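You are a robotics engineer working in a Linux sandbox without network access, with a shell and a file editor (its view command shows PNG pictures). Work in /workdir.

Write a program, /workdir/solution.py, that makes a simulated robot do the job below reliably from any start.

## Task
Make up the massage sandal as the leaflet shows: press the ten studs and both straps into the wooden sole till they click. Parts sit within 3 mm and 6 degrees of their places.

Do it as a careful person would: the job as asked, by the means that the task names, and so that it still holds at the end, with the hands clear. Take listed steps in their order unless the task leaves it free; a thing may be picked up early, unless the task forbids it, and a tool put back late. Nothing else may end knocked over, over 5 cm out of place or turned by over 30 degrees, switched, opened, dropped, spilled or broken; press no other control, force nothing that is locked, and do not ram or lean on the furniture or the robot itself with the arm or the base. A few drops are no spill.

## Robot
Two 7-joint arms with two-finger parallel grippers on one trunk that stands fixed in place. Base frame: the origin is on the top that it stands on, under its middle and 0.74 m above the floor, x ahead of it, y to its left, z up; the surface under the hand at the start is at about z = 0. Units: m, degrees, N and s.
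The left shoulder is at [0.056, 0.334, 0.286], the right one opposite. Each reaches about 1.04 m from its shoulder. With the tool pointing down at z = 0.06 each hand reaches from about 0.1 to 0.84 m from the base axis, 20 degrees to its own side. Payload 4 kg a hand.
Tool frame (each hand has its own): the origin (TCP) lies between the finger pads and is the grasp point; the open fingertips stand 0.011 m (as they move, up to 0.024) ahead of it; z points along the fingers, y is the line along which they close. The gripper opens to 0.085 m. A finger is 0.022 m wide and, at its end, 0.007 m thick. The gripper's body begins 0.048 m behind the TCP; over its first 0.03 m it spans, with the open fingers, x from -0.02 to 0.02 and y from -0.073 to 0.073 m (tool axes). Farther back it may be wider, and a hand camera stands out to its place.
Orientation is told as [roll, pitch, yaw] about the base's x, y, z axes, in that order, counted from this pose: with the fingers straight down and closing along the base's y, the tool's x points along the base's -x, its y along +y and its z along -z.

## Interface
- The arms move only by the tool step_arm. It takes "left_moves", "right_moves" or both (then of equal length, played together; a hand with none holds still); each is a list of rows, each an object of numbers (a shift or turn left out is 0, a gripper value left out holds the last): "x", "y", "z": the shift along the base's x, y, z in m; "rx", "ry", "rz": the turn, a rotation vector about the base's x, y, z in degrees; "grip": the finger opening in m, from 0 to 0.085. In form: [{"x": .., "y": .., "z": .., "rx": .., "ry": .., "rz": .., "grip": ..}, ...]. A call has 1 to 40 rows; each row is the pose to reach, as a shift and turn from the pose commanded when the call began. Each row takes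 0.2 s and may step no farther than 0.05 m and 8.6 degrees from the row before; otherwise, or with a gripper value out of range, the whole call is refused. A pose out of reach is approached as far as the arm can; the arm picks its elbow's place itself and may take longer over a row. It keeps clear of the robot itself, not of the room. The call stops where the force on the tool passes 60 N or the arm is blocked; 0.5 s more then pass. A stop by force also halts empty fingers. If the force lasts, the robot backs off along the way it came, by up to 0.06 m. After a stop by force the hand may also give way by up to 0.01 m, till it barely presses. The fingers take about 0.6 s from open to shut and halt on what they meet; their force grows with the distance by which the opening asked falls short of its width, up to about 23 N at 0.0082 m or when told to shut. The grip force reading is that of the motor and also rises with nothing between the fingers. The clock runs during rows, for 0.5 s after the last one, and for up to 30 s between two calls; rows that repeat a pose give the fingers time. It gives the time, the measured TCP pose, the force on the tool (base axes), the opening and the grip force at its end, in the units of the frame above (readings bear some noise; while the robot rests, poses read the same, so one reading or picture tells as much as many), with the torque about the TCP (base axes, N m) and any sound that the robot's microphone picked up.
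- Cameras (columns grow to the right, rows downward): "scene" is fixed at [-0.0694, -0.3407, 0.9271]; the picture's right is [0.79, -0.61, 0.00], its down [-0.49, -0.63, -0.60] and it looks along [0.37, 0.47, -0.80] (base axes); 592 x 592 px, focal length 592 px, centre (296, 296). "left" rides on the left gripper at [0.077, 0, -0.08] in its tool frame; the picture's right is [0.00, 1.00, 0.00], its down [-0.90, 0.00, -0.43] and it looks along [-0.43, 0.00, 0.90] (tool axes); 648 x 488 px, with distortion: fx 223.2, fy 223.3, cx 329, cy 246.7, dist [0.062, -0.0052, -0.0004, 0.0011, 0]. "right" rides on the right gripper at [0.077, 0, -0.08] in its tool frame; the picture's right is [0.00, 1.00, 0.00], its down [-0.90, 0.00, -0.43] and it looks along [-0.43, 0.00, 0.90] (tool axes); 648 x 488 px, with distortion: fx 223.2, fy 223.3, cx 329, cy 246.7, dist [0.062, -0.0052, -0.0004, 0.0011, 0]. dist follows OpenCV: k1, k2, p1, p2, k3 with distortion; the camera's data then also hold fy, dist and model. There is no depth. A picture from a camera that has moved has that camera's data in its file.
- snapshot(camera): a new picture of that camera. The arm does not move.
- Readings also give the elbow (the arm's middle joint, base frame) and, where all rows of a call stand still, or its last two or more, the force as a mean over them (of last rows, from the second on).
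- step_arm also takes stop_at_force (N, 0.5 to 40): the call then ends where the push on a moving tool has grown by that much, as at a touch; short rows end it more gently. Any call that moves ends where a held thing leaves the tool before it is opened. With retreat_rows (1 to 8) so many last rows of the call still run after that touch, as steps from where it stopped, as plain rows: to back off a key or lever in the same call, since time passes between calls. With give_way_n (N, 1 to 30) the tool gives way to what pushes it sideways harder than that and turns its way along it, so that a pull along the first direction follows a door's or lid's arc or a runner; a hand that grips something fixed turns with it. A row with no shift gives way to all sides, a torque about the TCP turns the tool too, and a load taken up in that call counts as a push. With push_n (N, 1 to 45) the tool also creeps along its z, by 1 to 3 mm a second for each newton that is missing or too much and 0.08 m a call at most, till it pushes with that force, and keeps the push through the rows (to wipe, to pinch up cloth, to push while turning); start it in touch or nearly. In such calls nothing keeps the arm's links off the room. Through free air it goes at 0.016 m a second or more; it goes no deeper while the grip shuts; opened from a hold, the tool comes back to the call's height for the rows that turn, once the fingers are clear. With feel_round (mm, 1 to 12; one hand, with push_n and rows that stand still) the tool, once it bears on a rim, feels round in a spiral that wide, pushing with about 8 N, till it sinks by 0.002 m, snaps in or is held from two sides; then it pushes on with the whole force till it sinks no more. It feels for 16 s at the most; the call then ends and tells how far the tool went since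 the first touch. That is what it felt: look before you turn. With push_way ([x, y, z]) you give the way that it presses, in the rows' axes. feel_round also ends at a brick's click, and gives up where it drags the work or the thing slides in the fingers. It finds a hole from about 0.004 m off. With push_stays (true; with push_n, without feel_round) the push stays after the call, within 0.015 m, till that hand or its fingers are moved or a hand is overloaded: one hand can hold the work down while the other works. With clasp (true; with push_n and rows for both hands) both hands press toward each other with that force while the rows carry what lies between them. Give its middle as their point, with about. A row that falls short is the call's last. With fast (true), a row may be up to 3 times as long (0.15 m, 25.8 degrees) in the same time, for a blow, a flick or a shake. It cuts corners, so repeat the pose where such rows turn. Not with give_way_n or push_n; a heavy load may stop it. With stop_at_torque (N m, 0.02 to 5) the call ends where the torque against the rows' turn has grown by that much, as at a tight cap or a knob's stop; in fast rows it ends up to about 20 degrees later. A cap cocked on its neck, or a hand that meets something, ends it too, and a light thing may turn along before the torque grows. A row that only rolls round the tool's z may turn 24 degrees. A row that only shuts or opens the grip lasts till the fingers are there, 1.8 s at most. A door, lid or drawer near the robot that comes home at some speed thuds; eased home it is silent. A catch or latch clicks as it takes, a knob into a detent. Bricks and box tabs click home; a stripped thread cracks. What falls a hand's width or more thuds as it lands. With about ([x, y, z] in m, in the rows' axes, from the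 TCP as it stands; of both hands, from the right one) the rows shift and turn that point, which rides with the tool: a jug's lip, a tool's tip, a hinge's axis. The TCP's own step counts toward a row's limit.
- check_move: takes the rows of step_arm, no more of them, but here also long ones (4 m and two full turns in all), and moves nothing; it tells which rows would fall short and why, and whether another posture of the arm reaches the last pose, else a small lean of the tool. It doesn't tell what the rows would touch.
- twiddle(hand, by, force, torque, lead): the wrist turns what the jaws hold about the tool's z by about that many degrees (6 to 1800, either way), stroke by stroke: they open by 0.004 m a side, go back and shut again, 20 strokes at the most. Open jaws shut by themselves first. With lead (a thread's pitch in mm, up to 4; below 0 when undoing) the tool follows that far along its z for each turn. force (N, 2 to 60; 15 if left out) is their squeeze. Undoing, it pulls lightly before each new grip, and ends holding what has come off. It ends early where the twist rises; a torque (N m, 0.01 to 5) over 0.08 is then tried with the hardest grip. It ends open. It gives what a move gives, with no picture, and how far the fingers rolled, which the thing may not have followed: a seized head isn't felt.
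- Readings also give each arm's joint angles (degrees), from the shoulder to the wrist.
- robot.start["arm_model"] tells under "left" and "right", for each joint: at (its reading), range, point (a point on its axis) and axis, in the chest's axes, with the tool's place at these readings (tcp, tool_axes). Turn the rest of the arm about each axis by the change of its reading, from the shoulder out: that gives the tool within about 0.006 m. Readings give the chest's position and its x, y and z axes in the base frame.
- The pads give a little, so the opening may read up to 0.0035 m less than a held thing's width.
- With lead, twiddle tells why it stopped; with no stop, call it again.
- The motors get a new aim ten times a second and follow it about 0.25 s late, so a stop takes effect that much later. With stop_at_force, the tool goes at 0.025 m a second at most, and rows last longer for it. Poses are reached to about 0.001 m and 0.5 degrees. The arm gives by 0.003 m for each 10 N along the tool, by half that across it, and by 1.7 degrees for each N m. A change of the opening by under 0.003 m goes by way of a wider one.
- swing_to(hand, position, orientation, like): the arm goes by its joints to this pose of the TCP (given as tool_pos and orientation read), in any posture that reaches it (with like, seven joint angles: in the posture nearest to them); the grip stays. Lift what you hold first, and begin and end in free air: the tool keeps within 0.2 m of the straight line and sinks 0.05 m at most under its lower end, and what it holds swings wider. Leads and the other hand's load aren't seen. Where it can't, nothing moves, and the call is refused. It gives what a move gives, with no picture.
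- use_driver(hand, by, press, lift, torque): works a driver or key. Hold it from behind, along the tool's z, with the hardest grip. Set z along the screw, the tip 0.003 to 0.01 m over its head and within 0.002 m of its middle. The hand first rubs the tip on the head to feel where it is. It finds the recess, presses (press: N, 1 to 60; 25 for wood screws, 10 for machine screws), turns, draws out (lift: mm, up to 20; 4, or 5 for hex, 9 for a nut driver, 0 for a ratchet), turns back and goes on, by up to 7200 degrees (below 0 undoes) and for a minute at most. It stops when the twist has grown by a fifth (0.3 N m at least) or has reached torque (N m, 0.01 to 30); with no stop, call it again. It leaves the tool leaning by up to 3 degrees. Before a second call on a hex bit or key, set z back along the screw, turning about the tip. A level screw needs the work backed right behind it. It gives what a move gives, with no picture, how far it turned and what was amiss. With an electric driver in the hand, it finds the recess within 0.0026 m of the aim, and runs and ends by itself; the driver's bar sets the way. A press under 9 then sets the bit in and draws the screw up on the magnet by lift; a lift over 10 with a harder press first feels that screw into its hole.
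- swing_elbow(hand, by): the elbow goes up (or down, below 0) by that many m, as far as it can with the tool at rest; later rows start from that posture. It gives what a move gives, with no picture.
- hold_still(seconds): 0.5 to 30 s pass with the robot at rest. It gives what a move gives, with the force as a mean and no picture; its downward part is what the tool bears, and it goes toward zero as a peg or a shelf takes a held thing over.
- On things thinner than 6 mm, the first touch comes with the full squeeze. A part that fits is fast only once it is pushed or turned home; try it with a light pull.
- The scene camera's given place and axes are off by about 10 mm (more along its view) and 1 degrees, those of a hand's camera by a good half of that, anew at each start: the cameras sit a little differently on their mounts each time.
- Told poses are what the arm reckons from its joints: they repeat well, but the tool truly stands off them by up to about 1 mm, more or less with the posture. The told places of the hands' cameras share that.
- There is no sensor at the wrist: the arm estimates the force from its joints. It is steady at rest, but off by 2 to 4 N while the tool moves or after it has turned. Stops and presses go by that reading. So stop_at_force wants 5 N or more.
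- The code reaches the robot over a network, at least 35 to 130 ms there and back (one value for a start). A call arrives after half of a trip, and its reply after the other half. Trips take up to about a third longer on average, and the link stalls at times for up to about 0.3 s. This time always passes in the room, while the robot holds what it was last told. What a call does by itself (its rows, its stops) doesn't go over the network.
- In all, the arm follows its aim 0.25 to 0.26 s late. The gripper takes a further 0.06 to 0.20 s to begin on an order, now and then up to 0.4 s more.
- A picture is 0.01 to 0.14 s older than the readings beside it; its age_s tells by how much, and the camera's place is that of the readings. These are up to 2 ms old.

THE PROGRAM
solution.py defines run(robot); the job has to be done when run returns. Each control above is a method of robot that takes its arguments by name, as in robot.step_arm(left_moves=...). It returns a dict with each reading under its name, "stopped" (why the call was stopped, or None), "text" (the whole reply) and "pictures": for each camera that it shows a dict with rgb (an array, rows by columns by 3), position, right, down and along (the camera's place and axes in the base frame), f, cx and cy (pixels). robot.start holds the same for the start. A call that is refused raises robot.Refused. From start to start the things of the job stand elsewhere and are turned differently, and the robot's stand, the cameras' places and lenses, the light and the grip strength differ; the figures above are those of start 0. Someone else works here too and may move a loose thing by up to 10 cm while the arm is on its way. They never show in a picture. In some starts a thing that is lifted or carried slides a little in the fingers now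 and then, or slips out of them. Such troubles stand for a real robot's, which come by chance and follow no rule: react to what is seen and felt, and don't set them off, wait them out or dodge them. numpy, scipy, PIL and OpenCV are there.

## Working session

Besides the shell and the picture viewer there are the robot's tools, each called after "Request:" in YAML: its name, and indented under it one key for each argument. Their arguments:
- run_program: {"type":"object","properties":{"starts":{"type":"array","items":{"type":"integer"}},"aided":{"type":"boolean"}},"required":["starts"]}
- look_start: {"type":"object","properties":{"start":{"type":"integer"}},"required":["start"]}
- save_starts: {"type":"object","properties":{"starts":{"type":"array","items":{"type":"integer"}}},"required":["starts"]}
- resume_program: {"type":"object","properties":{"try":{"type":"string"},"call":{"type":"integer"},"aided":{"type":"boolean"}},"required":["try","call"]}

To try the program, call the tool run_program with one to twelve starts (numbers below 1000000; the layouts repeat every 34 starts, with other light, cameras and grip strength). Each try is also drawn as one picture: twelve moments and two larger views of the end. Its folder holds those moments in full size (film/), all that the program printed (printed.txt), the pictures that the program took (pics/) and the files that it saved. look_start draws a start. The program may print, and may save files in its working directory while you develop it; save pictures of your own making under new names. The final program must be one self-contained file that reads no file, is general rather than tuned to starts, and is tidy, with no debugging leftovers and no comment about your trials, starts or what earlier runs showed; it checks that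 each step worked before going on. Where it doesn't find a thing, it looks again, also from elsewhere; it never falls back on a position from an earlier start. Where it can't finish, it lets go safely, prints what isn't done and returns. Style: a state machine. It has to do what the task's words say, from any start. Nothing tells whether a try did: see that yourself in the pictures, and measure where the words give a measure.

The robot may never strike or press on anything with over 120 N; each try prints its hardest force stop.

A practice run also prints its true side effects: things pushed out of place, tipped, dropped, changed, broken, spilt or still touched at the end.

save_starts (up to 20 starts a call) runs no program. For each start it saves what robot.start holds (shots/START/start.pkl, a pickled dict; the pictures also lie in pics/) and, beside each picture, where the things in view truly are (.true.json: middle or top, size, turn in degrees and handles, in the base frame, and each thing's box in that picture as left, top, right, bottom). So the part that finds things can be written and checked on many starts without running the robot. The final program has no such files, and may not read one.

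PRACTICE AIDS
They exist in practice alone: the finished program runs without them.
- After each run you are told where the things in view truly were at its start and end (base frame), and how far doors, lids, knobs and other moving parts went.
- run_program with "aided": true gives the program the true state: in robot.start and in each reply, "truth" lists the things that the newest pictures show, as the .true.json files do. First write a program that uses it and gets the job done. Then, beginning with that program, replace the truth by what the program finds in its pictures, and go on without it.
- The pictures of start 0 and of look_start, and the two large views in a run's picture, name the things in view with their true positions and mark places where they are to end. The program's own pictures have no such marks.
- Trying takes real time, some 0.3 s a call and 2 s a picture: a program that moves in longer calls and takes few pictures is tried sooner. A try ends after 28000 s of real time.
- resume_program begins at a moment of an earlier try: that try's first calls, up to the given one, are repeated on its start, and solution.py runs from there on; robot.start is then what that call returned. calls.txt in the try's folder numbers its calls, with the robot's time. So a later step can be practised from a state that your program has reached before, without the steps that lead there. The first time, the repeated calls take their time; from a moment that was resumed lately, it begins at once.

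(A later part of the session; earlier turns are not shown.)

Request:
resume_program:
  try: "027_start120"
  call: 738
  aided: true

```text
start 120: the program ran to its end; ended at 2326 s after 363 calls; force stops 0; side effects: none; picture: runs/031_start120/film.png
truly, at the start (base frame, m): wooden sole middle [0.324, 0.196, 0.014], turned -90.0 degrees; red massage stud middle [0.469, -0.158, 0.012], turned 7.0 degrees; blue massage stud middle [0.23, 0.363, 0.02], turned 112.0 degrees; blue massage stud middle [0.192, -0.148, 0.012], turned 151.0 degrees; yellow massage stud middle [0.238, 0.093, 0.014], turned -131.0 degrees; yellow massage stud middle [0.445, -0.054, 0.014], turned 78.0 degrees; red massage stud middle [0.197, 0.52, 0.012], turned 142.0 degrees; red massage stud middle [0.235, 0.259, 0.012], turned 18.0 degrees; blue massage stud middle [0.407, 0.249, 0.012], turned -152.0 degrees; yellow massage stud middle [0.206, 0.014, 0.014], turned 129.0 degrees; blue massage stud middle [0.196, 0.472, 0.012], turned 53.0 degrees; brown instep strap middle [0.331, 0.64, 0.035], turned 126.0 degrees; black toe strap middle [0.463, -0.219, 0.028], turned 88.0 degrees; sandal parts board middle [0.323, -0.095, 0.009], turned -90.0 degrees; sandal parts board middle [0.323, 0.455, 0.009], turned -90.0 degrees; sandal leaflet middle [0.589, 0.082, 0.133], turned -92.0 degrees
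truly, at the end (base frame, m): wooden sole middle [0.322, 0.198, 0.014], turned -90.0 degrees; red massage stud middle [0.342, 0.16, 0.03], turned -32.0 degrees; blue massage stud middle [0.304, 0.27, 0.03], turned 114.0 degrees; blue massage stud middle [0.338, 0.27, 0.03], turned -139.0 degrees; yellow massage stud middle [0.317, 0.238, 0.032], turned 125.0 degrees; yellow massage stud middle [0.341, 0.091, 0.032], turned -68.0 degrees; red massage stud middle [0.3, 0.16, 0.03], turned 88.0 degrees; red massage stud middle [0.321, 0.304, 0.03], turned -39.0 degrees; blue massage stud middle [0.322, 0.129, 0.03], turned -54.0 degrees; yellow massage stud middle [0.317, 0.198, 0.032], turned -152.0 degrees; brown instep strap middle [0.551, 0.441, 0.018], turned -43.0 degrees; black toe strap middle [0.322, 0.129, 0.046], turned -90.0 degrees; sandal parts board middle [0.323, 0.455, 0.009], turned -90.0 degrees; sandal leaflet middle [0.589, 0.082, 0.133], turned -92.0 degrees

w5 a71 dn [32.4, 59.2]: held y1 t17 | open y-3 t35 | seen t36 TRUE d [0.4, 0.8, 0.1] -90.0 35 | crown-held [1.9, -0.0, -1.2] t37/36
w5 a71 dn [38.1, 59.2]: held y2 t15 | open y-3 t38 | seen t37 TRUE d [1.2, 0.7, -0.4] -90.0 38 | crown-held [1.1, -0.0, -1.4] t38/37
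w8 a45 up [38.8, 59.9]: held y0 t17 | open y-3 t32 | seen t32 TRUE d [0.7, 0.1, -0.4] -90.0 32 | crown-held [0.6, 0.5, -0.4] t33/31
w8 a45 up [31.6, 59.8]: held y0 t17 | open y-3 t34 | seen t33 TRUE d [0.6, 0.2, -0.3] -90.0 34 | crown-held [0.8, -0.6, -0.8] t34/341867 PICK: the hand did not come away freely: stopped in row 5 (left hand): the held thing left the tool; the comma

w5 a71 dn [32.5, 59.2]: held y1 t17 | open y-3 t39 | seen t39 TRUE d [1.1, 0.8, -0.0] -90.0 39 | crown-held [0.5, -0.8, -0.8] t39/39
w8 a45 up [38.9, 59.9]: held y-1 t17 | open y-3 t32 | seen t32 TRUE d [-0.2, 0.0, -0.3] -90.0 32 | crown-held [0.8, -0.1, -0.4] t32/31
w8 a45 up [31.7, 59.9]: held y-1 t17 | open y-3 t32 | seen t32 TRUE d [0.4, 0.1, -0.3] -90.0 32 | crown-held [0.1, 0.4, -0.6] t32/31
w5 a84 up [19.8, 48.0]: held y2 t19 | open y-0 t52 | seen t52 TRUE d [-0.9, -0.6, 0.5] 0.0 52 | 
w8 a45 dn [38.9, 59.9]: held y-1 t17 | open y-3 t32 | seen t32 TRUE d [1.1, 0.3, -0.2] -90.0 32 | crown-held [-1.1, 0.1, -0.6] t34/32DEV CUTOFF
2326 Not done: these parts are not pressed in: brown.
rss 233 MB cpu 72
```

```bash
cd /workdir && ls . src dev && wc -l src/* && cat dev/build.sh && cat /tmp/x1.py
```

```text
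.:
dev
log.txt
pics
runs
shots
solution.py
src
start0
v

dev:
ba.py
build.sh
c0.py
cam.py
carry.py
col.py
core0.py
dig.py
e1.py
e2.py
e3.py
e4.py
e5.py
e6.py
e7.py
e8.py
e9.py
ed.py
kin.py
lg.sh
logger.py
mont.py
off.py
par.sh
res.py
restore.py
sol.py
t_carry.py
t_col.py
t_stand.py
t_stock.py
t_wood.py
truth.py
tw.py
xlib.py

src:
a_head.py
b_geom.py
c_shapes.py
d_arm.py
e_view.py
f_find.py
g_plan.py
h_job.py
   33 src/a_head.py
  145 src/b_geom.py
  139 src/c_shapes.py
  269 src/d_arm.py
  203 src/e_view.py
  306 src/f_find.py
  271 src/g_plan.py
  427 src/h_job.py
 1793 total
#!/bin/bash
# usage: build.sh [extra files...]  -> dev/sol.py (pure) and solution.py (pure + extras)
cd /workdir; cat src/*.py > dev/sol.py; cat src/*.py "$@" > solution.py; python -m py_compile solution.py; rm -rf __pycache__

def peek(j,tag):
    a=j.arm; r=j.robot._r.snapshot(camera='scene'); T=[o for o in r.get('truth',[]) if o['name'].startswith(j.part.kind)]; PICS.append(dict(PICS[-1],tag='scene'))
    h=Part(j.part.kind,j.plan.place@j.plan.grasp.tool.inverse())
    if T: o=T[0]; _print(tag,'y%.0f t%d'%(((np.array(o['centre'])-h.middle)@h.pose.R*1000)[1],o['tilt']),end=' | '); return o
_lg=Job.let_go
def let_go(s,gap):
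    if TAG[0]=='set_down':
        _print('\nw%d a%d %s %s'%(s.plan.grasp.width*1000,lean_of(s.plan.grasp.tool),'up' if s.plan.place.R[2,0]>0 else 'dn',r1(s.plan.place.p[:2]*100)),end=': '); peek(s,'held'); _lg(s,gap); peek(s,'open')
    else: _lg(s,gap)
Job.let_go=let_go
_mp=Job.make_plan
def make_plan(s):
    if s.part.tilt<60: _print('seen t%.0f'%s.part.tilt,*tnear(s.part.kind,s.part.middle),end=' | ')
    return _mp(s)
Job.make_plan=make_plan
RNG=np.random.default_rng(1)
def carry(s):
    """instead of inserting: report how it sits in the fingers, and lay it on the mat again"""
    a=s.arm; h=Part(s.part.kind,a.pose@s.plan.grasp.tool.inverse()); a.look(); T=tnear(h.kind,h.middle)
    if T: _print('crown-held',r1(np.array(T[1])@h.pose.R),'t%d/%.0f'%(T[3],h.tilt),end='')
    pl=s.planner(); spots=pl.free_spots(a)
    for _ in range(200):
        p=Part.resting(h.kind,spots[RNG.integers(min(4,len(spots)))][1],turn_z(RNG.uniform(0,360))@turn_x(20),0.002); t=p.pose@s.plan.grasp.tool
        if pl.pose_cost(a,t,0.06)<3: break
    s.go(above(t)); a.move(t); _lg(s,0.07); s.leave_to(above(a.aim)); s.inspections=0
    s.update_part(Part.resting(h.kind,p.pose.apply([0,-0.036,0]),p.pose.R@turn_x(70))); return State.CHOOSE
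Job.carry=carry
```

```bash
cd /workdir && cat src/h_job.py
```

```text
# ------------------------------------------------------------------------------------ the job

MOST_SETBACKS, MOST_INSPECTIONS, MOST_PRESSES = 20, 45, 3
TOUCH = 10
PEG_CLEARANCE = 5 * MM
GOOD_LIKENESS = 0.55


class State(Enum):
    GET_READY = auto()
    SURVEY = auto()
    CALIBRATE = auto()
    TAKE_STOCK = auto()
    CHOOSE = auto()
    INSPECT = auto()
    MAKE_PLAN = auto()
    APPROACH = auto()
    PICK = auto()
    CARRY = auto()
    INSERT = auto()
    SET_DOWN = auto()
    PRESS = auto()
    CONFIRM = auto()
    FINAL_CHECK = auto()
    RECOVER = auto()
    FINISH = auto()
    DONE = auto()


class Job:
    """The state machine. Each state is a method that returns the next state; a setback leads to RECOVER."""

    def __init__(self, robot):
        self.robot = robot
        self.arms = [Arm(robot, "left"), Arm(robot, "right")]
        self.arm, self.scene = self.arms[0], Scene(self.arms)
        self.uncalibrated = list(self.arms)
        self.views = []
        self.step = self.part = self.plan = None
        self.holding = self.in_the_way = self.unsure = False
        self.presses_due = Counter()
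        self.setbacks = self.surveys = self.inspections = 0

    def run(self, state=State.GET_READY):
        while state is not State.DONE:
            try:
                state = getattr(self, state.name.lower())()
            except (Setback, self.robot.Refused) as trouble:
                print(f"{state.name}: {trouble}")
                self.setbacks += 1
                state = State.RECOVER if self.setbacks < MOST_SETBACKS + 3 else State.DONE
        undone = [LEAFLET_STEPS[step][0] for step in self.steps_left()]
        print(f"Not done: these parts are not pressed in: {', '.join(undone)}." if undone else "The sandal is made up.")

    # ---- helpers

    def steps_left(self):
        return [step for step in range(len(LEAFLET_STEPS)) if step not in self.scene.fitted or self.presses_due[step]]

    def planner(self):
        return Planner(self.scene, self.part)

    def go(self, pose, grip=None):
        arm = self.arm
        obstacles = self.scene.obstacles(self.scene.parts(but=self.part if self.holding else None), arm)
        if arm.is_twisted and not self.holding:
            arm.travel(arm.parking, obstacles)
            arm.swing_to_parking()
        arm.travel(pose, obstacles, grip)

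    def go_to_any(self, poses):
        """Goes to the first of the poses to which there is a free way."""
        for pose in islice(poses, 5):
            with suppress(NoWay):
                return self.go(pose)
        raise NoWay(f"the {self.arm.name} arm found no place to look from")

    def park(self):
        if not self.arm.is_parked:
            self.go(self.arm.parking)

    def use(self, arm):
        """Makes this the working arm; the other one waits out of its way."""
        if arm is not self.arm:
            self.park()
            self.arm = arm

    def fail_at(self, pose, reason):
        self.arm.failures.append(pose)
        raise Setback(reason)

    def update_part(self, part):
        self.scene.loose[self.scene.loose.index(self.part)] = part
        self.part = part

    def has_hold(self):
        return max(self.plan.grasp.least_width - 4 * MM, 1.5 * MM) < self.arm.gap < self.plan.grasp.width + 5.5 * MM

    def check_hold(self):
        if not self.has_hold():
            self.fail_at(self.plan.pick, f"the {self.part.kind} part is not in the fingers as it should be")

    def let_go(self, gap):
        self.arm.set_grip(min(gap, WIDE_OPEN))
        self.holding, self.arm.load = False, NO_LOAD

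    def come_down_to(self, pose):
        if not self.arm.move(pose, stop_at_force=TOUCH):
            self.fail_at(pose, "something is in the way above the sole")
        self.arm.settle(pose)
        self.arm.clicked = False

    def leave_to(self, pose):
        self.arm.move(pose, 15 * MM)
        if self.arm.reading["stopped"] or not self.arm.is_at(pose, 15 * MM, 6):
            raise Setback(f"the hand did not come away freely: {self.arm.reading['stopped'] or 'it fell short'}")

    def close_views(self, count):
        """Looks at the part from several sides, with the nearer arm as far as that can."""
        views = []
        for arm in sorted(self.arms, key=lambda arm: length(self.part.middle - arm.shoulder) - 0.06 * (arm is self.arm)):
            obstacles = self.scene.obstacles(self.scene.parts(but=self.part), arm)
            with suppress(NoWay):
                while len(views) < count:
                    self.use(arm)
                    self.go_to_any(viewpoints(arm, self.part, obstacles, views))
                    views.append(arm.look())
        return views

    def patches(self, views):
        return self.scene.patches(views, self.part.kind, self.part.middle, self.scene.parts(but=self.part))

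    def glance(self):
        """The part as one picture from here places it. If it is hidden, as it was known; if it is gone, None."""
        view = self.arm.look()
        patches = [patch for patch in self.patches([view]) if patch.draw(self.part).mean() > 0.03]
        if not patches or self.scene.in_plain_sight(view, self.part.outline, self.scene.parts(but=self.part)).mean() < 0.5:
            return self.part
        seen = refine_part(self.part, patches, SHIFTING)
        return seen if likeness(seen, patches) > GOOD_LIKENESS else None

    def overviews(self):
        """Poses from which the working arm sees the whole sole."""
        middle, obstacles = self.scene.sole.p, self.scene.obstacles(self.scene.parts(), self.arm)
        for (yaw, pitch, z) in SOLE_STOPS:
            turn = turn_z(heading(middle - self.arm.shoulder) + self.arm.side * yaw) @ turn_y(pitch) @ FINGERS_DOWN
            for rise in (0, 0.04, 0.08, 0.14):
                pose = Pose(middle + UP * (z + rise), turn)
                if self.arm.strain(pose) < FAILURE_STRAIN and obstacles.gaps(*self.arm.balls(pose, self.arm.gap)).min() > 0.02:
                    yield pose
                    break

    def locate_sole(self):
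        """Finds the sole from where the hand is, or else from higher up. Steps whose holes are empty count as undone."""
        for pose in chain([None], self.overviews()):
            if pose:
                self.go(pose)
            sighting = sight_sole(self.arm.look(), self.scene.sole)
            if sighting:
                self.scene.sole = sighting.sole
                undone = self.scene.fitted & set(HOLE_STEPS[sighting.holes[~sighting.filled]])
                if undone:
                    self.scene.fitted -= undone
                    raise Setback("a hole that should be filled is empty")
                return sighting.view
        raise Setback("the sole is not where it was")

    def come_over_seat(self):
        """Brings the hand over the step's seat, following the sole if that has been moved."""
        place = self.plan.place
        for _ in range(3):
            place = place or self.planner().best_seating(self.arm, self.plan.grasp, self.step)[1]
            if place is None:
                break
            self.go(above(place))
            on_sole = self.scene.sole.inverse() @ place
            view = self.locate_sole()
            self.plan = self.plan._replace(place=self.scene.sole @ on_sole)
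            if length(self.plan.place.p - place.p) < 6 * MM and length(place.turn_to(self.plan.place)) < 4:
                if not self.arm.is_at(above(place), 5 * MM, 3):
                    self.go(above(place))
                return view
            place = None
        raise Setback("the hand cannot get over the part's place")

    def push_down(self, force, **options):
        """Presses straight down, then takes the push off. Tells how far above its planned place the tool has stayed."""
        self.arm.follow([self.arm.aim] * 3, push_n=force, push_way=[0, 0, -1], **options)
        reached = self.arm.pose
        self.arm.follow([reached])
        return reached.p[2] - self.plan.place.p[2]

    # ---- states

    def get_ready(self):
        for arm in self.arms:
            arm.move(Pose((*arm.aim.p[:2], HIGH + 0.03), arm.aim.R))
        for arm in self.arms:
            arm.swing_to_parking()
        return State.SURVEY

    def survey(self):
        """Pictures of the whole bench; each later round is taken from somewhat other places."""
        aside = np.sin(2.0 * self.surveys)
        self.surveys += 1
        self.views, self.unsure = [], False
        for arm in sorted(self.arms, key=lambda arm: arm is not self.arm):
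            self.use(arm)
            for x, y, yaw in SURVEY_STOPS[arm.name]:
                pose = pointing_down((x + 0.025 * aside, y - 0.025 * aside, HIGH), yaw + 20 * aside)
                if arm.strain(pose) < FAILURE_STRAIN:
                    with suppress(NoWay):
                        self.go(pose, WIDE_OPEN if arm.aim.p[2] > 0.2 else None)
                        self.views.append(arm.look())
        return State.CALIBRATE if self.uncalibrated else State.TAKE_STOCK

    def calibrate(self):
        self.scene.map_large_things(self.views)
        if not self.scene.leaflet and self.surveys < 3:
            self.scene.tall += UNSEEN_THINGS
            raise Setback("the leaflet is not in sight")
        self.scene.tall.append(UNSEEN_PARTS)
        for arm in sorted(self.uncalibrated, key=lambda arm: arm is not self.arm):
            self.use(arm)
            for _ in range(3):
                sightings = []
                for pose in self.overviews():
                    self.go(pose)
                    sightings += filter(None, [sight_sole(arm.look())])
                self.scene.sole = sightings[-1].sole if sightings else self.scene.sole
                if len(sightings) >= 3 and calibrate_camera(arm, sightings):
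                    self.uncalibrated.remove(arm)
                    self.views.append(sightings[0].view)
                    break
            else:
                raise Setback(f"the {arm.name} camera could not be calibrated on the sole")
        return State.TAKE_STOCK

    def take_stock(self):
        """Maps the bench anew. A part that is not seen anywhere now is taken to be hidden where it was last seen."""
        scene = self.scene
        scene.map_large_things(self.views)
        remembered, scene.loose = scene.loose, []
        for part in scene.find_parts(self.views):
            step = scene.step_of(part)
            if step is None:
                scene.loose.append(part)
            elif step not in scene.fitted:
                scene.fitted.add(step)
                self.presses_due[step] = MOST_PRESSES
        for part in remembered:
            distances = [length(other.middle - part.middle) for other in scene.parts() if other.kind == part.kind]
            if len(distances) < PART_COUNTS[part.kind] and min(distances, default=1) > 12 * MM:
                scene.loose.append(part)
        return State.CHOOSE

    def choose(self):
        if not self.steps_left():
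            return State.FINAL_CHECK
        self.step, self.in_the_way = self.steps_left()[0], False
        if self.step in self.scene.fitted:
            return State.PRESS
        kind = LEAFLET_STEPS[self.step][0]

        def bother(part):
            on_sole = Obstacles(placed(SOLE_SOLIDS, self.scene.sole)).distance([part.middle * [1, 1, 0.5]])[0] < 0
            return self.scene.troubles_near(part) - 3 * on_sole + length(part.middle - self.arm.shoulder)

        self.part = min((part for part in self.scene.loose if part.kind == kind), key=bother, default=None)
        if self.part is None:
            raise Setback(f"no loose {kind} part is in sight")
        return State.INSPECT

    def inspect(self):
        self.inspections += 1
        if self.inspections > MOST_INSPECTIONS:
            return State.FINISH
        plain = self.part.shape.is_stud and self.part.tilt < 1
        patches = self.patches(self.close_views(2 if plain else 3))
        part = fit_part(self.part.kind, self.part.middle, patches) if len(patches) > 1 else None
        if part is None or likeness(part, patches) < GOOD_LIKENESS:
            self.scene.loose.remove(self.part)
            self.fail_at(Pose(self.part.middle), f"the {self.part.kind} part is not where it was seen")
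        self.update_part(part)
        return State.MAKE_PLAN

    def make_plan(self):
        """Plans the part's move. Where there is none, the nearest other part is moved out of the way first."""
        self.plan = self.planner().plan(None if self.in_the_way else self.step, self.arm)
        if self.plan:
            return State.APPROACH
        others = {other: Obstacles(other.solids).distance(self.part.outline).min()
                  for other in self.scene.loose if other is not self.part}
        if self.in_the_way or min(others.values(), default=np.inf) > 0.08:
            self.fail_at(Pose(self.part.middle), f"no grasp reaches the {self.part.kind} part")
        self.part, self.in_the_way = min(others, key=others.get), True
        return State.INSPECT

    def approach(self):
        """Comes up to the part and sees that it is still there. For a stud, that picture also corrects the aim."""
        self.use(self.plan.arm)
        self.go(behind(self.plan.pick), self.plan.grasp.opening)
        seen = self.glance()
        if seen is None or length(seen.middle - self.part.middle) > (5 if seen.shape.is_stud else 8) * MM:
            self.fail_at(self.plan.pick, f"the {self.part.kind} part is no longer where it was")
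        if seen.shape.is_stud:
            self.plan = self.plan._replace(pick=self.plan.pick.shifted(seen.middle - self.part.middle))
            self.update_part(seen)
        return State.PICK

    def pick(self):
        arm, grasp = self.arm, self.plan.grasp
        if not arm.move(self.plan.pick, stop_at_force=TOUCH):
            self.fail_at(self.plan.pick, f"the fingers met something on their way to the {self.part.kind} part")
        arm.settle(self.plan.pick)
        arm.set_grip(0)
        self.check_hold()
        self.holding, arm.load = True, grasp.tool.local(np.vstack(self.part.shape.hulls))
        self.leave_to(above(arm.aim))
        self.check_hold()
        return State.CARRY if self.plan.inserts else State.SET_DOWN

    def carry(self):
        self.come_over_seat()
        self.check_hold()
        return State.INSERT

    def insert(self):
        arm, place = self.arm, self.plan.place
        self.come_down_to(place.shifted(UP * (PEG_LENGTH + PEG_CLEARANCE)))
        self.check_hold()
        proud = self.push_down(15, feel_round=4)
        if not arm.clicked:
            self.check_hold()
            if abs(proud) > 0.6 * PEG_LENGTH:
                self.fail_at(place, f"the {self.part.kind} part did not go into its place")
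            self.push_down(25)
        self.let_go(arm.gap + RELEASE_SLACK)
        self.scene.loose.remove(self.part)
        self.scene.fitted.add(self.step)
        self.presses_due[self.step] = 0 if arm.clicked else MOST_PRESSES
        self.leave_to(behind(arm.aim))
        return State.CONFIRM

    def set_down(self):
        """A part is set on the mat by touch, but a strap to be propped is let go just above it, lest it turn in the fingers."""
        arm, place, to_part = self.arm, self.plan.place, self.plan.grasp.tool.inverse()
        propped = abs(Part(self.part.kind, place @ to_part).tilt - PROPPED_TILT) < 1
        self.go(above(place))
        self.check_hold()
        if propped:
            arm.move(place, stop_at_force=TOUCH)
        elif arm.move(place.shifted(UP * 3 * MM), stop_at_force=TOUCH):
            arm.touch_down(9 * MM)
        arm.follow([arm.pose])
        self.let_go(arm.gap + SET_DOWN_SLACK)
        self.update_part(Part(self.part.kind, arm.pose @ to_part))
        self.leave_to(behind(arm.aim))
        if propped and self.glance() is None:
            self.fail_at(place, f"the {self.part.kind} part did not stay leaning on the board")
        return State.SURVEY if self.unsure else State.CHOOSE

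    def press(self):
        """Presses a part that stands in its holes, but wasn't heard to click, with the shut fingers."""
        self.scene.fitted.remove(self.step)
        self.part = self.scene.seated(self.step)
        self.plan = self.planner().plan_press(self.step, self.arm)
        if self.plan is None:
            raise Setback(f"no hand reaches the {self.part.kind} part to press it")
        self.use(self.plan.arm)
        self.arm.set_grip(0)
        self.come_over_seat()
        self.come_down_to(self.plan.place.shifted(UP * (PEG_LENGTH + PEG_CLEARANCE)))
        self.arm.move(self.plan.place, 2 * MM, stop_at_force=TOUCH)
        proud = self.push_down(22)
        self.leave_to(behind(self.arm.aim))
        if not self.arm.clicked and proud < -2 * MM:
            self.fail_at(self.plan.place, f"the fingers did not come to bear on the {self.part.kind} part")
        if not self.arm.clicked and proud > 2 * MM:
            self.part = Part(self.part.kind, self.part.pose.shifted(UP * proud))
            self.scene.loose.append(self.part)
            return State.INSPECT
        self.scene.fitted.add(self.step)
        self.presses_due[self.step] = 0 if self.arm.clicked else self.presses_due[self.step] - 1
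        if not self.arm.clicked and not self.presses_due[self.step]:
            print(f"The {self.part.kind} part is down to its full depth, but was not heard to click.")
        return State.CONFIRM

    def confirm(self):
        self.locate_sole()
        return State.CHOOSE

    def final_check(self):
        for pose in islice(self.overviews(), 2):
            self.go(pose, WIDE_OPEN)
            self.locate_sole()
        return State.FINISH

    def recover(self):
        """Gets the hand free and empty, so that the bench can be looked over anew."""
        arm, self.unsure = self.arm, True
        arm.follow([arm.pose])
        if self.holding and self.has_hold() and self.setbacks < MOST_SETBACKS + 2:
            arm.failures.append(self.plan.pick)
            if arm.pose.apply(arm.load)[:, 2].min() < SOLE_TOP + PEG_LENGTH:
                self.leave_to(above(arm.aim))
            places = (self.planner().best_stopover(arm, self.plan.grasp, rest)[1] for rest in self.part.shape.rests)
            self.plan = self.plan._replace(place=next(filter(None, places), self.plan.pick))
            return State.SET_DOWN
        if self.holding:
            self.scene.loose.remove(self.part)
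        self.let_go(arm.gap + RELEASE_SLACK * (arm.read("grip_force") > 5))
        if arm.pose.p[2] < 0.1:
            arm.move(behind(arm.aim), stop_at_force=TOUCH)
        if self.setbacks >= MOST_SETBACKS:
            return State.FINISH
        return State.SURVEY if self.surveys else State.GET_READY

    def finish(self):
        self.park()
        return State.DONE


def run(robot):
    Job(robot).run()
```

```bash
cd /workdir && cat src/a_head.py src/b_geom.py src/c_shapes.py
```

```text
"""Makes up the massage sandal: ten studs and two straps are pressed into the wooden sole."""
import re
import time
from collections import Counter, namedtuple
from contextlib import suppress
from enum import Enum, auto
from functools import cached_property, lru_cache, partial
from heapq import heappop, heappush
from itertools import chain, islice, product

import cv2
import numpy as np
from scipy import ndimage
from scipy.optimize import least_squares
from scipy.sparse.csgraph import dijkstra
from scipy.spatial import cKDTree
from scipy.spatial.transform import Rotation

MM = 0.001
UP = np.array([0.0, 0.0, 1.0])
FINGERS_DOWN = np.diag([-1.0, 1.0, -1.0])

SOLE_TOP = 28 * MM
LEAFLET_STEPS = [
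    ("red", [(-106.3, -1.7)]), ("red", [(37.5, -21.5)]), ("red", [(37.3, 20.2)]),
    ("blue", [(-72.5, 15.6)]), ("blue", [(-72.2, -18.3)]), ("blue", [(68.3, 1.5)]), ("blue", [(101.3, -13.3)]),
    ("yellow", [(-40.4, -5.2)]), ("yellow", [(-0.5, -5.0)]), ("yellow", [(106.1, 20.7)]),
    ("black", [(68.6, -41.4), (68.1, 44.2)]), ("brown", [(-0.3, -40.8), (-0.7, 31.1)]),
]
HOLES = np.array([hole for _, holes in LEAFLET_STEPS for hole in holes]) * MM
HOLE_KINDS = np.array([kind for kind, holes in LEAFLET_STEPS for _ in holes])
HOLE_STEPS = np.array([step for step, (_, holes) in enumerate(LEAFLET_STEPS) for _ in holes])
PART_COUNTS = Counter(kind for kind, _ in LEAFLET_STEPS)


# ------------------------------------------------------------------------------------ geometry

def turn_x(degrees):
    c, s = np.cos(np.radians(degrees)), np.sin(np.radians(degrees))
    return np.array([[1.0, 0, 0], [0, c, -s], [0, s, c]])


def turn_y(degrees):
    c, s = np.cos(np.radians(degrees)), np.sin(np.radians(degrees))
    return np.array([[c, 0, s], [0, 1.0, 0], [-s, 0, c]])


def turn_z(degrees):
    c, s = np.cos(np.radians(degrees)), np.sin(np.radians(degrees))
    return np.array([[c, -s, 0], [s, c, 0], [0, 0, 1.0]])


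def wrap(degrees):
    return (degrees + 180) % 360 - 180


def heading(vector):
    return np.degrees(np.arctan2(vector[1], vector[0]))


def length(vectors):
    return np.sqrt(np.sum(np.square(vectors), axis=-1))


def angle_between(a, b):
    return np.degrees(np.arccos(np.clip(a @ b / length(a) / length(b), -1, 1)))


def facing(direction):
    """A turn that takes the z axis to the direction."""
    return turn_z(heading(direction)) @ turn_y(angle_between(direction, UP))


def at_height(points, z):
    points = np.reshape(points, (-1, 2))
    return np.c_[points, np.full(len(points), z)]


def grid(*axes):
    return np.stack(np.meshgrid(*axes, indexing="ij"), -1).reshape(-1, len(axes)).astype(float)


def ramp(values, zero, one):
    return np.clip((values - zero) / (one - zero), 0, 1)


class Pose:
    """A frame: its origin p and its axes, the columns of R."""

    def __init__(self, p=(0, 0, 0), R=np.eye(3)):
        self.p, self.R = np.array(p, float), np.array(R, float)

    def __matmul__(self, other):
        return Pose(self.p + self.R @ other.p, self.R @ other.R)

    def inverse(self):
        return Pose(-self.R.T @ self.p, self.R.T)

    def apply(self, points):
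        return np.asarray(points) @ self.R.T + self.p

    def local(self, points):
        return (np.asarray(points) - self.p) @ self.R

    def shifted(self, shift):
        return Pose(self.p + shift, self.R)

    def turned(self, degrees, about):
        """The pose after a turn, given as a rotation vector, about a point."""
        turn = Rotation.from_rotvec(degrees, degrees=True).as_matrix()
        return Pose(about + turn @ (self.p - about), turn @ self.R)

    def turn_to(self, other):
        """The rotation vector, in degrees about the base axes, that leads to the other pose."""
        return Rotation.from_matrix(other.R @ self.R.T).as_rotvec(degrees=True)

    def line_to(self, other, step=45 * MM, turn=8.0):
        """Evenly spaced poses on the straight way to the other pose."""
        shift, rotation = other.p - self.p, self.turn_to(other)
        count = int(max(1, np.ceil(length(shift) / step), np.ceil(length(rotation) / turn)))
        return [self.turned(rotation * t, self.p).shifted(shift * t) for t in np.arange(1, count + 1) / count]


def flat_pose(x, y, yaw, z=0.0):
    return Pose((x, y, z), turn_z(yaw))


def pointing_down(position, yaw):
    return Pose(position, turn_z(yaw) @ FINGERS_DOWN)


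class Solid:
    """A box whose edges along z may be rounded, as far as to make it a cylinder."""

    def __init__(self, pose, size, radius=0.0):
        self.pose, self.half, self.radius = pose, np.array(size, float) / 2, radius
        self.corners = pose.apply(grid([-1, 1], [-1, 1], [-1, 1]) * self.half)

    def placed(self, pose):
        return Solid(pose @ self.pose, 2 * self.half, self.radius)

    def grown(self, margin):
        return Solid(self.pose, 2 * (self.half + margin), self.radius)

    def distance(self, points):
        x, y, z = (np.abs(self.pose.local(points)) - self.half + [self.radius, self.radius, 0]).T
        side = np.hypot(np.maximum(x, 0), np.maximum(y, 0)) + np.minimum(np.maximum(x, y), 0) - self.radius
        return np.hypot(np.maximum(side, 0), np.maximum(z, 0)) + np.minimum(np.maximum(side, z), 0)

    def blocks(self, eye, points):
        """Whether the lines of sight from the eye to the points pass through the box."""
        start = self.pose.local(eye)
        rays = self.pose.local(points) - start + 1e-12
        a, b = (-self.half - start) / rays, (self.half - start) / rays
        enter, leave = np.minimum(a, b).max(1), np.maximum(a, b).min(1)
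        return (enter < leave) & (enter < 1) & (leave > 0)

    def surface(self, step):
        unit = grid(*(np.linspace(-1, 1, int(np.ceil(2 * half / step)) + 1) for half in self.half))
        points = unit[np.abs(unit).max(1) == 1] * self.half
        core = np.clip(points[:, :2], self.radius - self.half[:2], self.half[:2] - self.radius)
        outward = points[:, :2] - core
        points[:, :2] = core + outward * np.minimum(1, self.radius / (length(outward) + 1e-12))[:, None]
        return self.pose.apply(points)


def block(xs, ys, zs, radius=0):
    """A solid from its limits along the three axes, in millimetres."""
    limits = np.array([xs, ys, zs]) * MM
    return Solid(Pose(limits.mean(1)), np.ptp(limits, axis=1), radius * MM)


def column(radius, zs):
    return block((-radius, radius), (-radius, radius), zs, radius)


def placed(solids, pose):
    return [solid.placed(pose) for solid in solids]


# ------------------------------------------------------------------------------------ shapes

PEG_LENGTH = 10 * MM
BOARD_TOP = 18 * MM
PROPPED_TILT = 17
BOARD = block((-95, 95), (-90, 90), (0, 18), 8)
SOLE_SOLIDS = [block((-138, 20), (-42, 37), (0, 28), 39), block((-63, 111), (-50, 39), (0, 28), 44),
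               block((-2, 127), (-45, 52), (0, 28), 48), block((50, 138), (-33, 49), (0, 28), 41)]
LEAFLET_FOOT = block((-210, 210), (-97, 97), (0, 4))
LEAFLET_FACE = Solid(Pose((0, -20 * MM, 133 * MM), turn_x(60)), np.array([420, 303, 4]) * MM)
LEAFLET_SOLIDS = [LEAFLET_FACE.grown(5 * MM), LEAFLET_FOOT, block((-210, 210), (-15, 97), (0, 130))]
SHOULDER_SOLIDS = [column(48, (0, 200)), column(80, (200, 340)), block((-65, 0), (-38, 38), (0, 100))]
MAST_SOLIDS = [column(53, (0, 80)), block((-90, 82), (-30, 40), (75, 105)), block((-200, 30), (-30, 35), (100, 900))]
UNSEEN_THINGS = [block((200, 800), (-500, 700), (0, 270)), block((660, 960), (-1200, 1400), (0, 1200))]
UNSEEN_PARTS = block((0, 800), (-500, 800), (0, 80))


def tip_reach(gap):
    """How far the fingertips stand ahead of the tool's origin at this opening."""
    return np.interp(gap / MM, [0, 26, 45, 65, 85], [24, 23.5, 22, 18, 11]) * MM


@lru_cache(maxsize=None)
def hand_shape(gap_mm):
    """The solids of the fingers, and points on the whole hand with the room that each is to be given."""
    inner, tip = gap_mm / 2, tip_reach(gap_mm * MM) / MM
    pads, links = [], []
    for side in (-1, 1):
        pads.append(block((-11, 11), (side * inner, side * (inner + 7.5)), (tip - 38, tip)))
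        pads.append(block((-9, 9), (side * (inner + 7.5), side * (inner + 13.5)), (tip - 38, tip - 6)))
        links.append(block((-14, 14), (side * inner, side * (inner + 31)), (tip - 55, tip - 38)))
    knuckle, widest = min(inner + 42, 74), 66 + inner / 5
    links += [block((-20, 20), (-knuckle, knuckle), (-50, tip - 55)), block((-20, 20), (-widest, widest), (-100, -50))]
    rest = [column(40, (-150, -100)), block((-55, -28), (-20, 20), (-120, -83)),
            block((38, 102), (-17, 17), (-122, -80)), block((35, 83), (-48, 48), (-172, -137))]
    fine = np.vstack([solid.surface(7.6 * MM) for solid in pads])
    coarse = np.vstack([solid.surface(14 * MM) for solid in links] + [solid.surface(18 * MM) for solid in rest])
    return pads + links, np.vstack([fine, coarse]), np.r_[np.zeros(len(fine)), np.full(len(coarse), 3 * MM)]


# A part's frame has its origin between the ends of its pegs and its z along them, toward the head or arch.
# "hulls" are the convex pieces of what is seen of it, "rests" the turns in which it can stay on a flat top.
Shape = namedtuple("Shape", "is_stud width height span hulls solids rests")


def ring_points(profile, x=0.0):
    return np.array([turn_z(a) @ [radius, 0, z] + [x, 0, 0] for radius, z in profile for a in range(0, 360, 30)]) * MM


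def stud_shape(radius, shoulder, height, tilts):
    dome = [(radius * np.cos(a), shoulder + (height - shoulder) * np.sin(a)) for a in np.radians([0, 30, 55, 80])]
    hulls = [ring_points([(radius, 10)] + dome), ring_points([(2.8, 0), (3.75, 1.5), (3.75, 10)])]
    solids = [column(radius, (10, height)), column(3.75, (0, 10))]
    return Shape(True, 2 * radius * MM, height * MM, 0.0, hulls, solids, [turn_y(tilt) for tilt in tilts])


def strap_shape(width, height, span):
    arch = [np.array([span / 2 * np.cos(a), 0, 16 + (height - 18) * np.sin(a)]) * MM for a in np.linspace(0, np.pi, 9)]
    solids = [Solid(Pose((a + b) / 2, turn_y(-heading((b - a)[::2]))), (length(b - a) + MM / 2, width * MM, 4 * MM))
              for a, b in zip(arch, arch[1:])]
    feet = (-span / 2, span / 2)
    solids += [block((x - 4.2, x + 4.2), (-width / 2, width / 2), (10, 15.5)) for x in feet]
    hulls = [solid.corners for solid in solids] + [ring_points([(2.5, 0), (2.75, 10)], x) for x in feet]
    solids += [block((x - 2.75, x + 2.75), (-2.75, 2.75), (0, 10), 2.75) for x in feet]
    return Shape(False, width * MM, height * MM, span * MM, hulls, solids, [np.eye(3), turn_x(90), turn_x(180)])


SHAPES = {
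    "red": stud_shape(10, 19.5, 24, (0, 55, 90, 180)),
    "blue": stud_shape(8, 20, 25, (0, 90, 180)),
    "yellow": stud_shape(7, 19, 27.5, (0, 90, 180)),
    "black": strap_shape(26, 55, 85.6),
    "brown": strap_shape(36, 70.5, 72),
}


class Part:
    """A stud or a strap at a pose."""

    def __init__(self, kind, pose):
        self.kind, self.pose, self.shape = kind, pose, SHAPES[kind]
        self.middle = pose.apply([0, 0, self.shape.height / 2])
        self.tilt = angle_between(pose.R[:, 2], UP)

    @classmethod
    def resting(cls, kind, spot, turn, floor=0.0):
        """The part so turned, with its middle over the spot and its lowest point at the floor's height."""
        free = cls(kind, Pose(R=turn))
        return cls(kind, Pose(np.r_[spot[:2] - free.middle[:2], floor - free.floor], turn))

    @property
    def outline(self):
        return self.pose.apply(np.vstack(self.shape.hulls))

    @property
    def floor(self):
        return self.outline[:, 2].min()

    @property
    def solids(self):
        return placed(self.shape.solids, self.pose)


def seat_of(step, sole):
    """The pose of a step's part once it is pressed home."""
    holes = np.array(LEAFLET_STEPS[step][1]) * MM
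    return sole @ flat_pose(*holes.mean(0), heading(holes[-1] - holes[0]), SOLE_TOP - PEG_LENGTH)


class Obstacles:
    """Solids on the bench, which answer how near a cloud of balls comes to each of them."""
    HORIZON = 45 * MM

    def __init__(self, solids):
        self.solids = solids
        self.lows = np.array([solid.corners.min(0) for solid in solids]) - self.HORIZON
        self.highs = np.array([solid.corners.max(0) for solid in solids]) + self.HORIZON

    def gaps(self, points, radii):
        """The least distance to what lies wholly below the balls, and to what rises beside them."""
        lows, highs = points - radii[:, None], points + radii[:, None]
        lowest = lows[:, 2].min()
        gaps = np.array([lowest, np.inf])
        for i in np.flatnonzero(np.all((lows.min(0) < self.highs) & (highs.max(0) > self.lows), axis=1)):
            near, beside = lows[:, 2] < self.highs[i, 2], int(self.highs[i, 2] - self.HORIZON > lowest)
            gaps[beside] = min(gaps[beside], (self.solids[i].distance(points[near]) - radii[near]).min())
        return gaps

    def distance(self, points):
        return np.min([solid.distance(points) for solid in self.solids], axis=0)

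    def hide(self, eye, points):
        hidden = np.zeros(len(points), bool)
        low, high = np.minimum(eye, points.min(0)), np.maximum(eye, points.max(0))
        for i in np.flatnonzero(np.all((low < self.highs) & (high > self.lows), axis=1)):
            hidden |= self.solids[i].blocks(eye, points)
        return hidden
```

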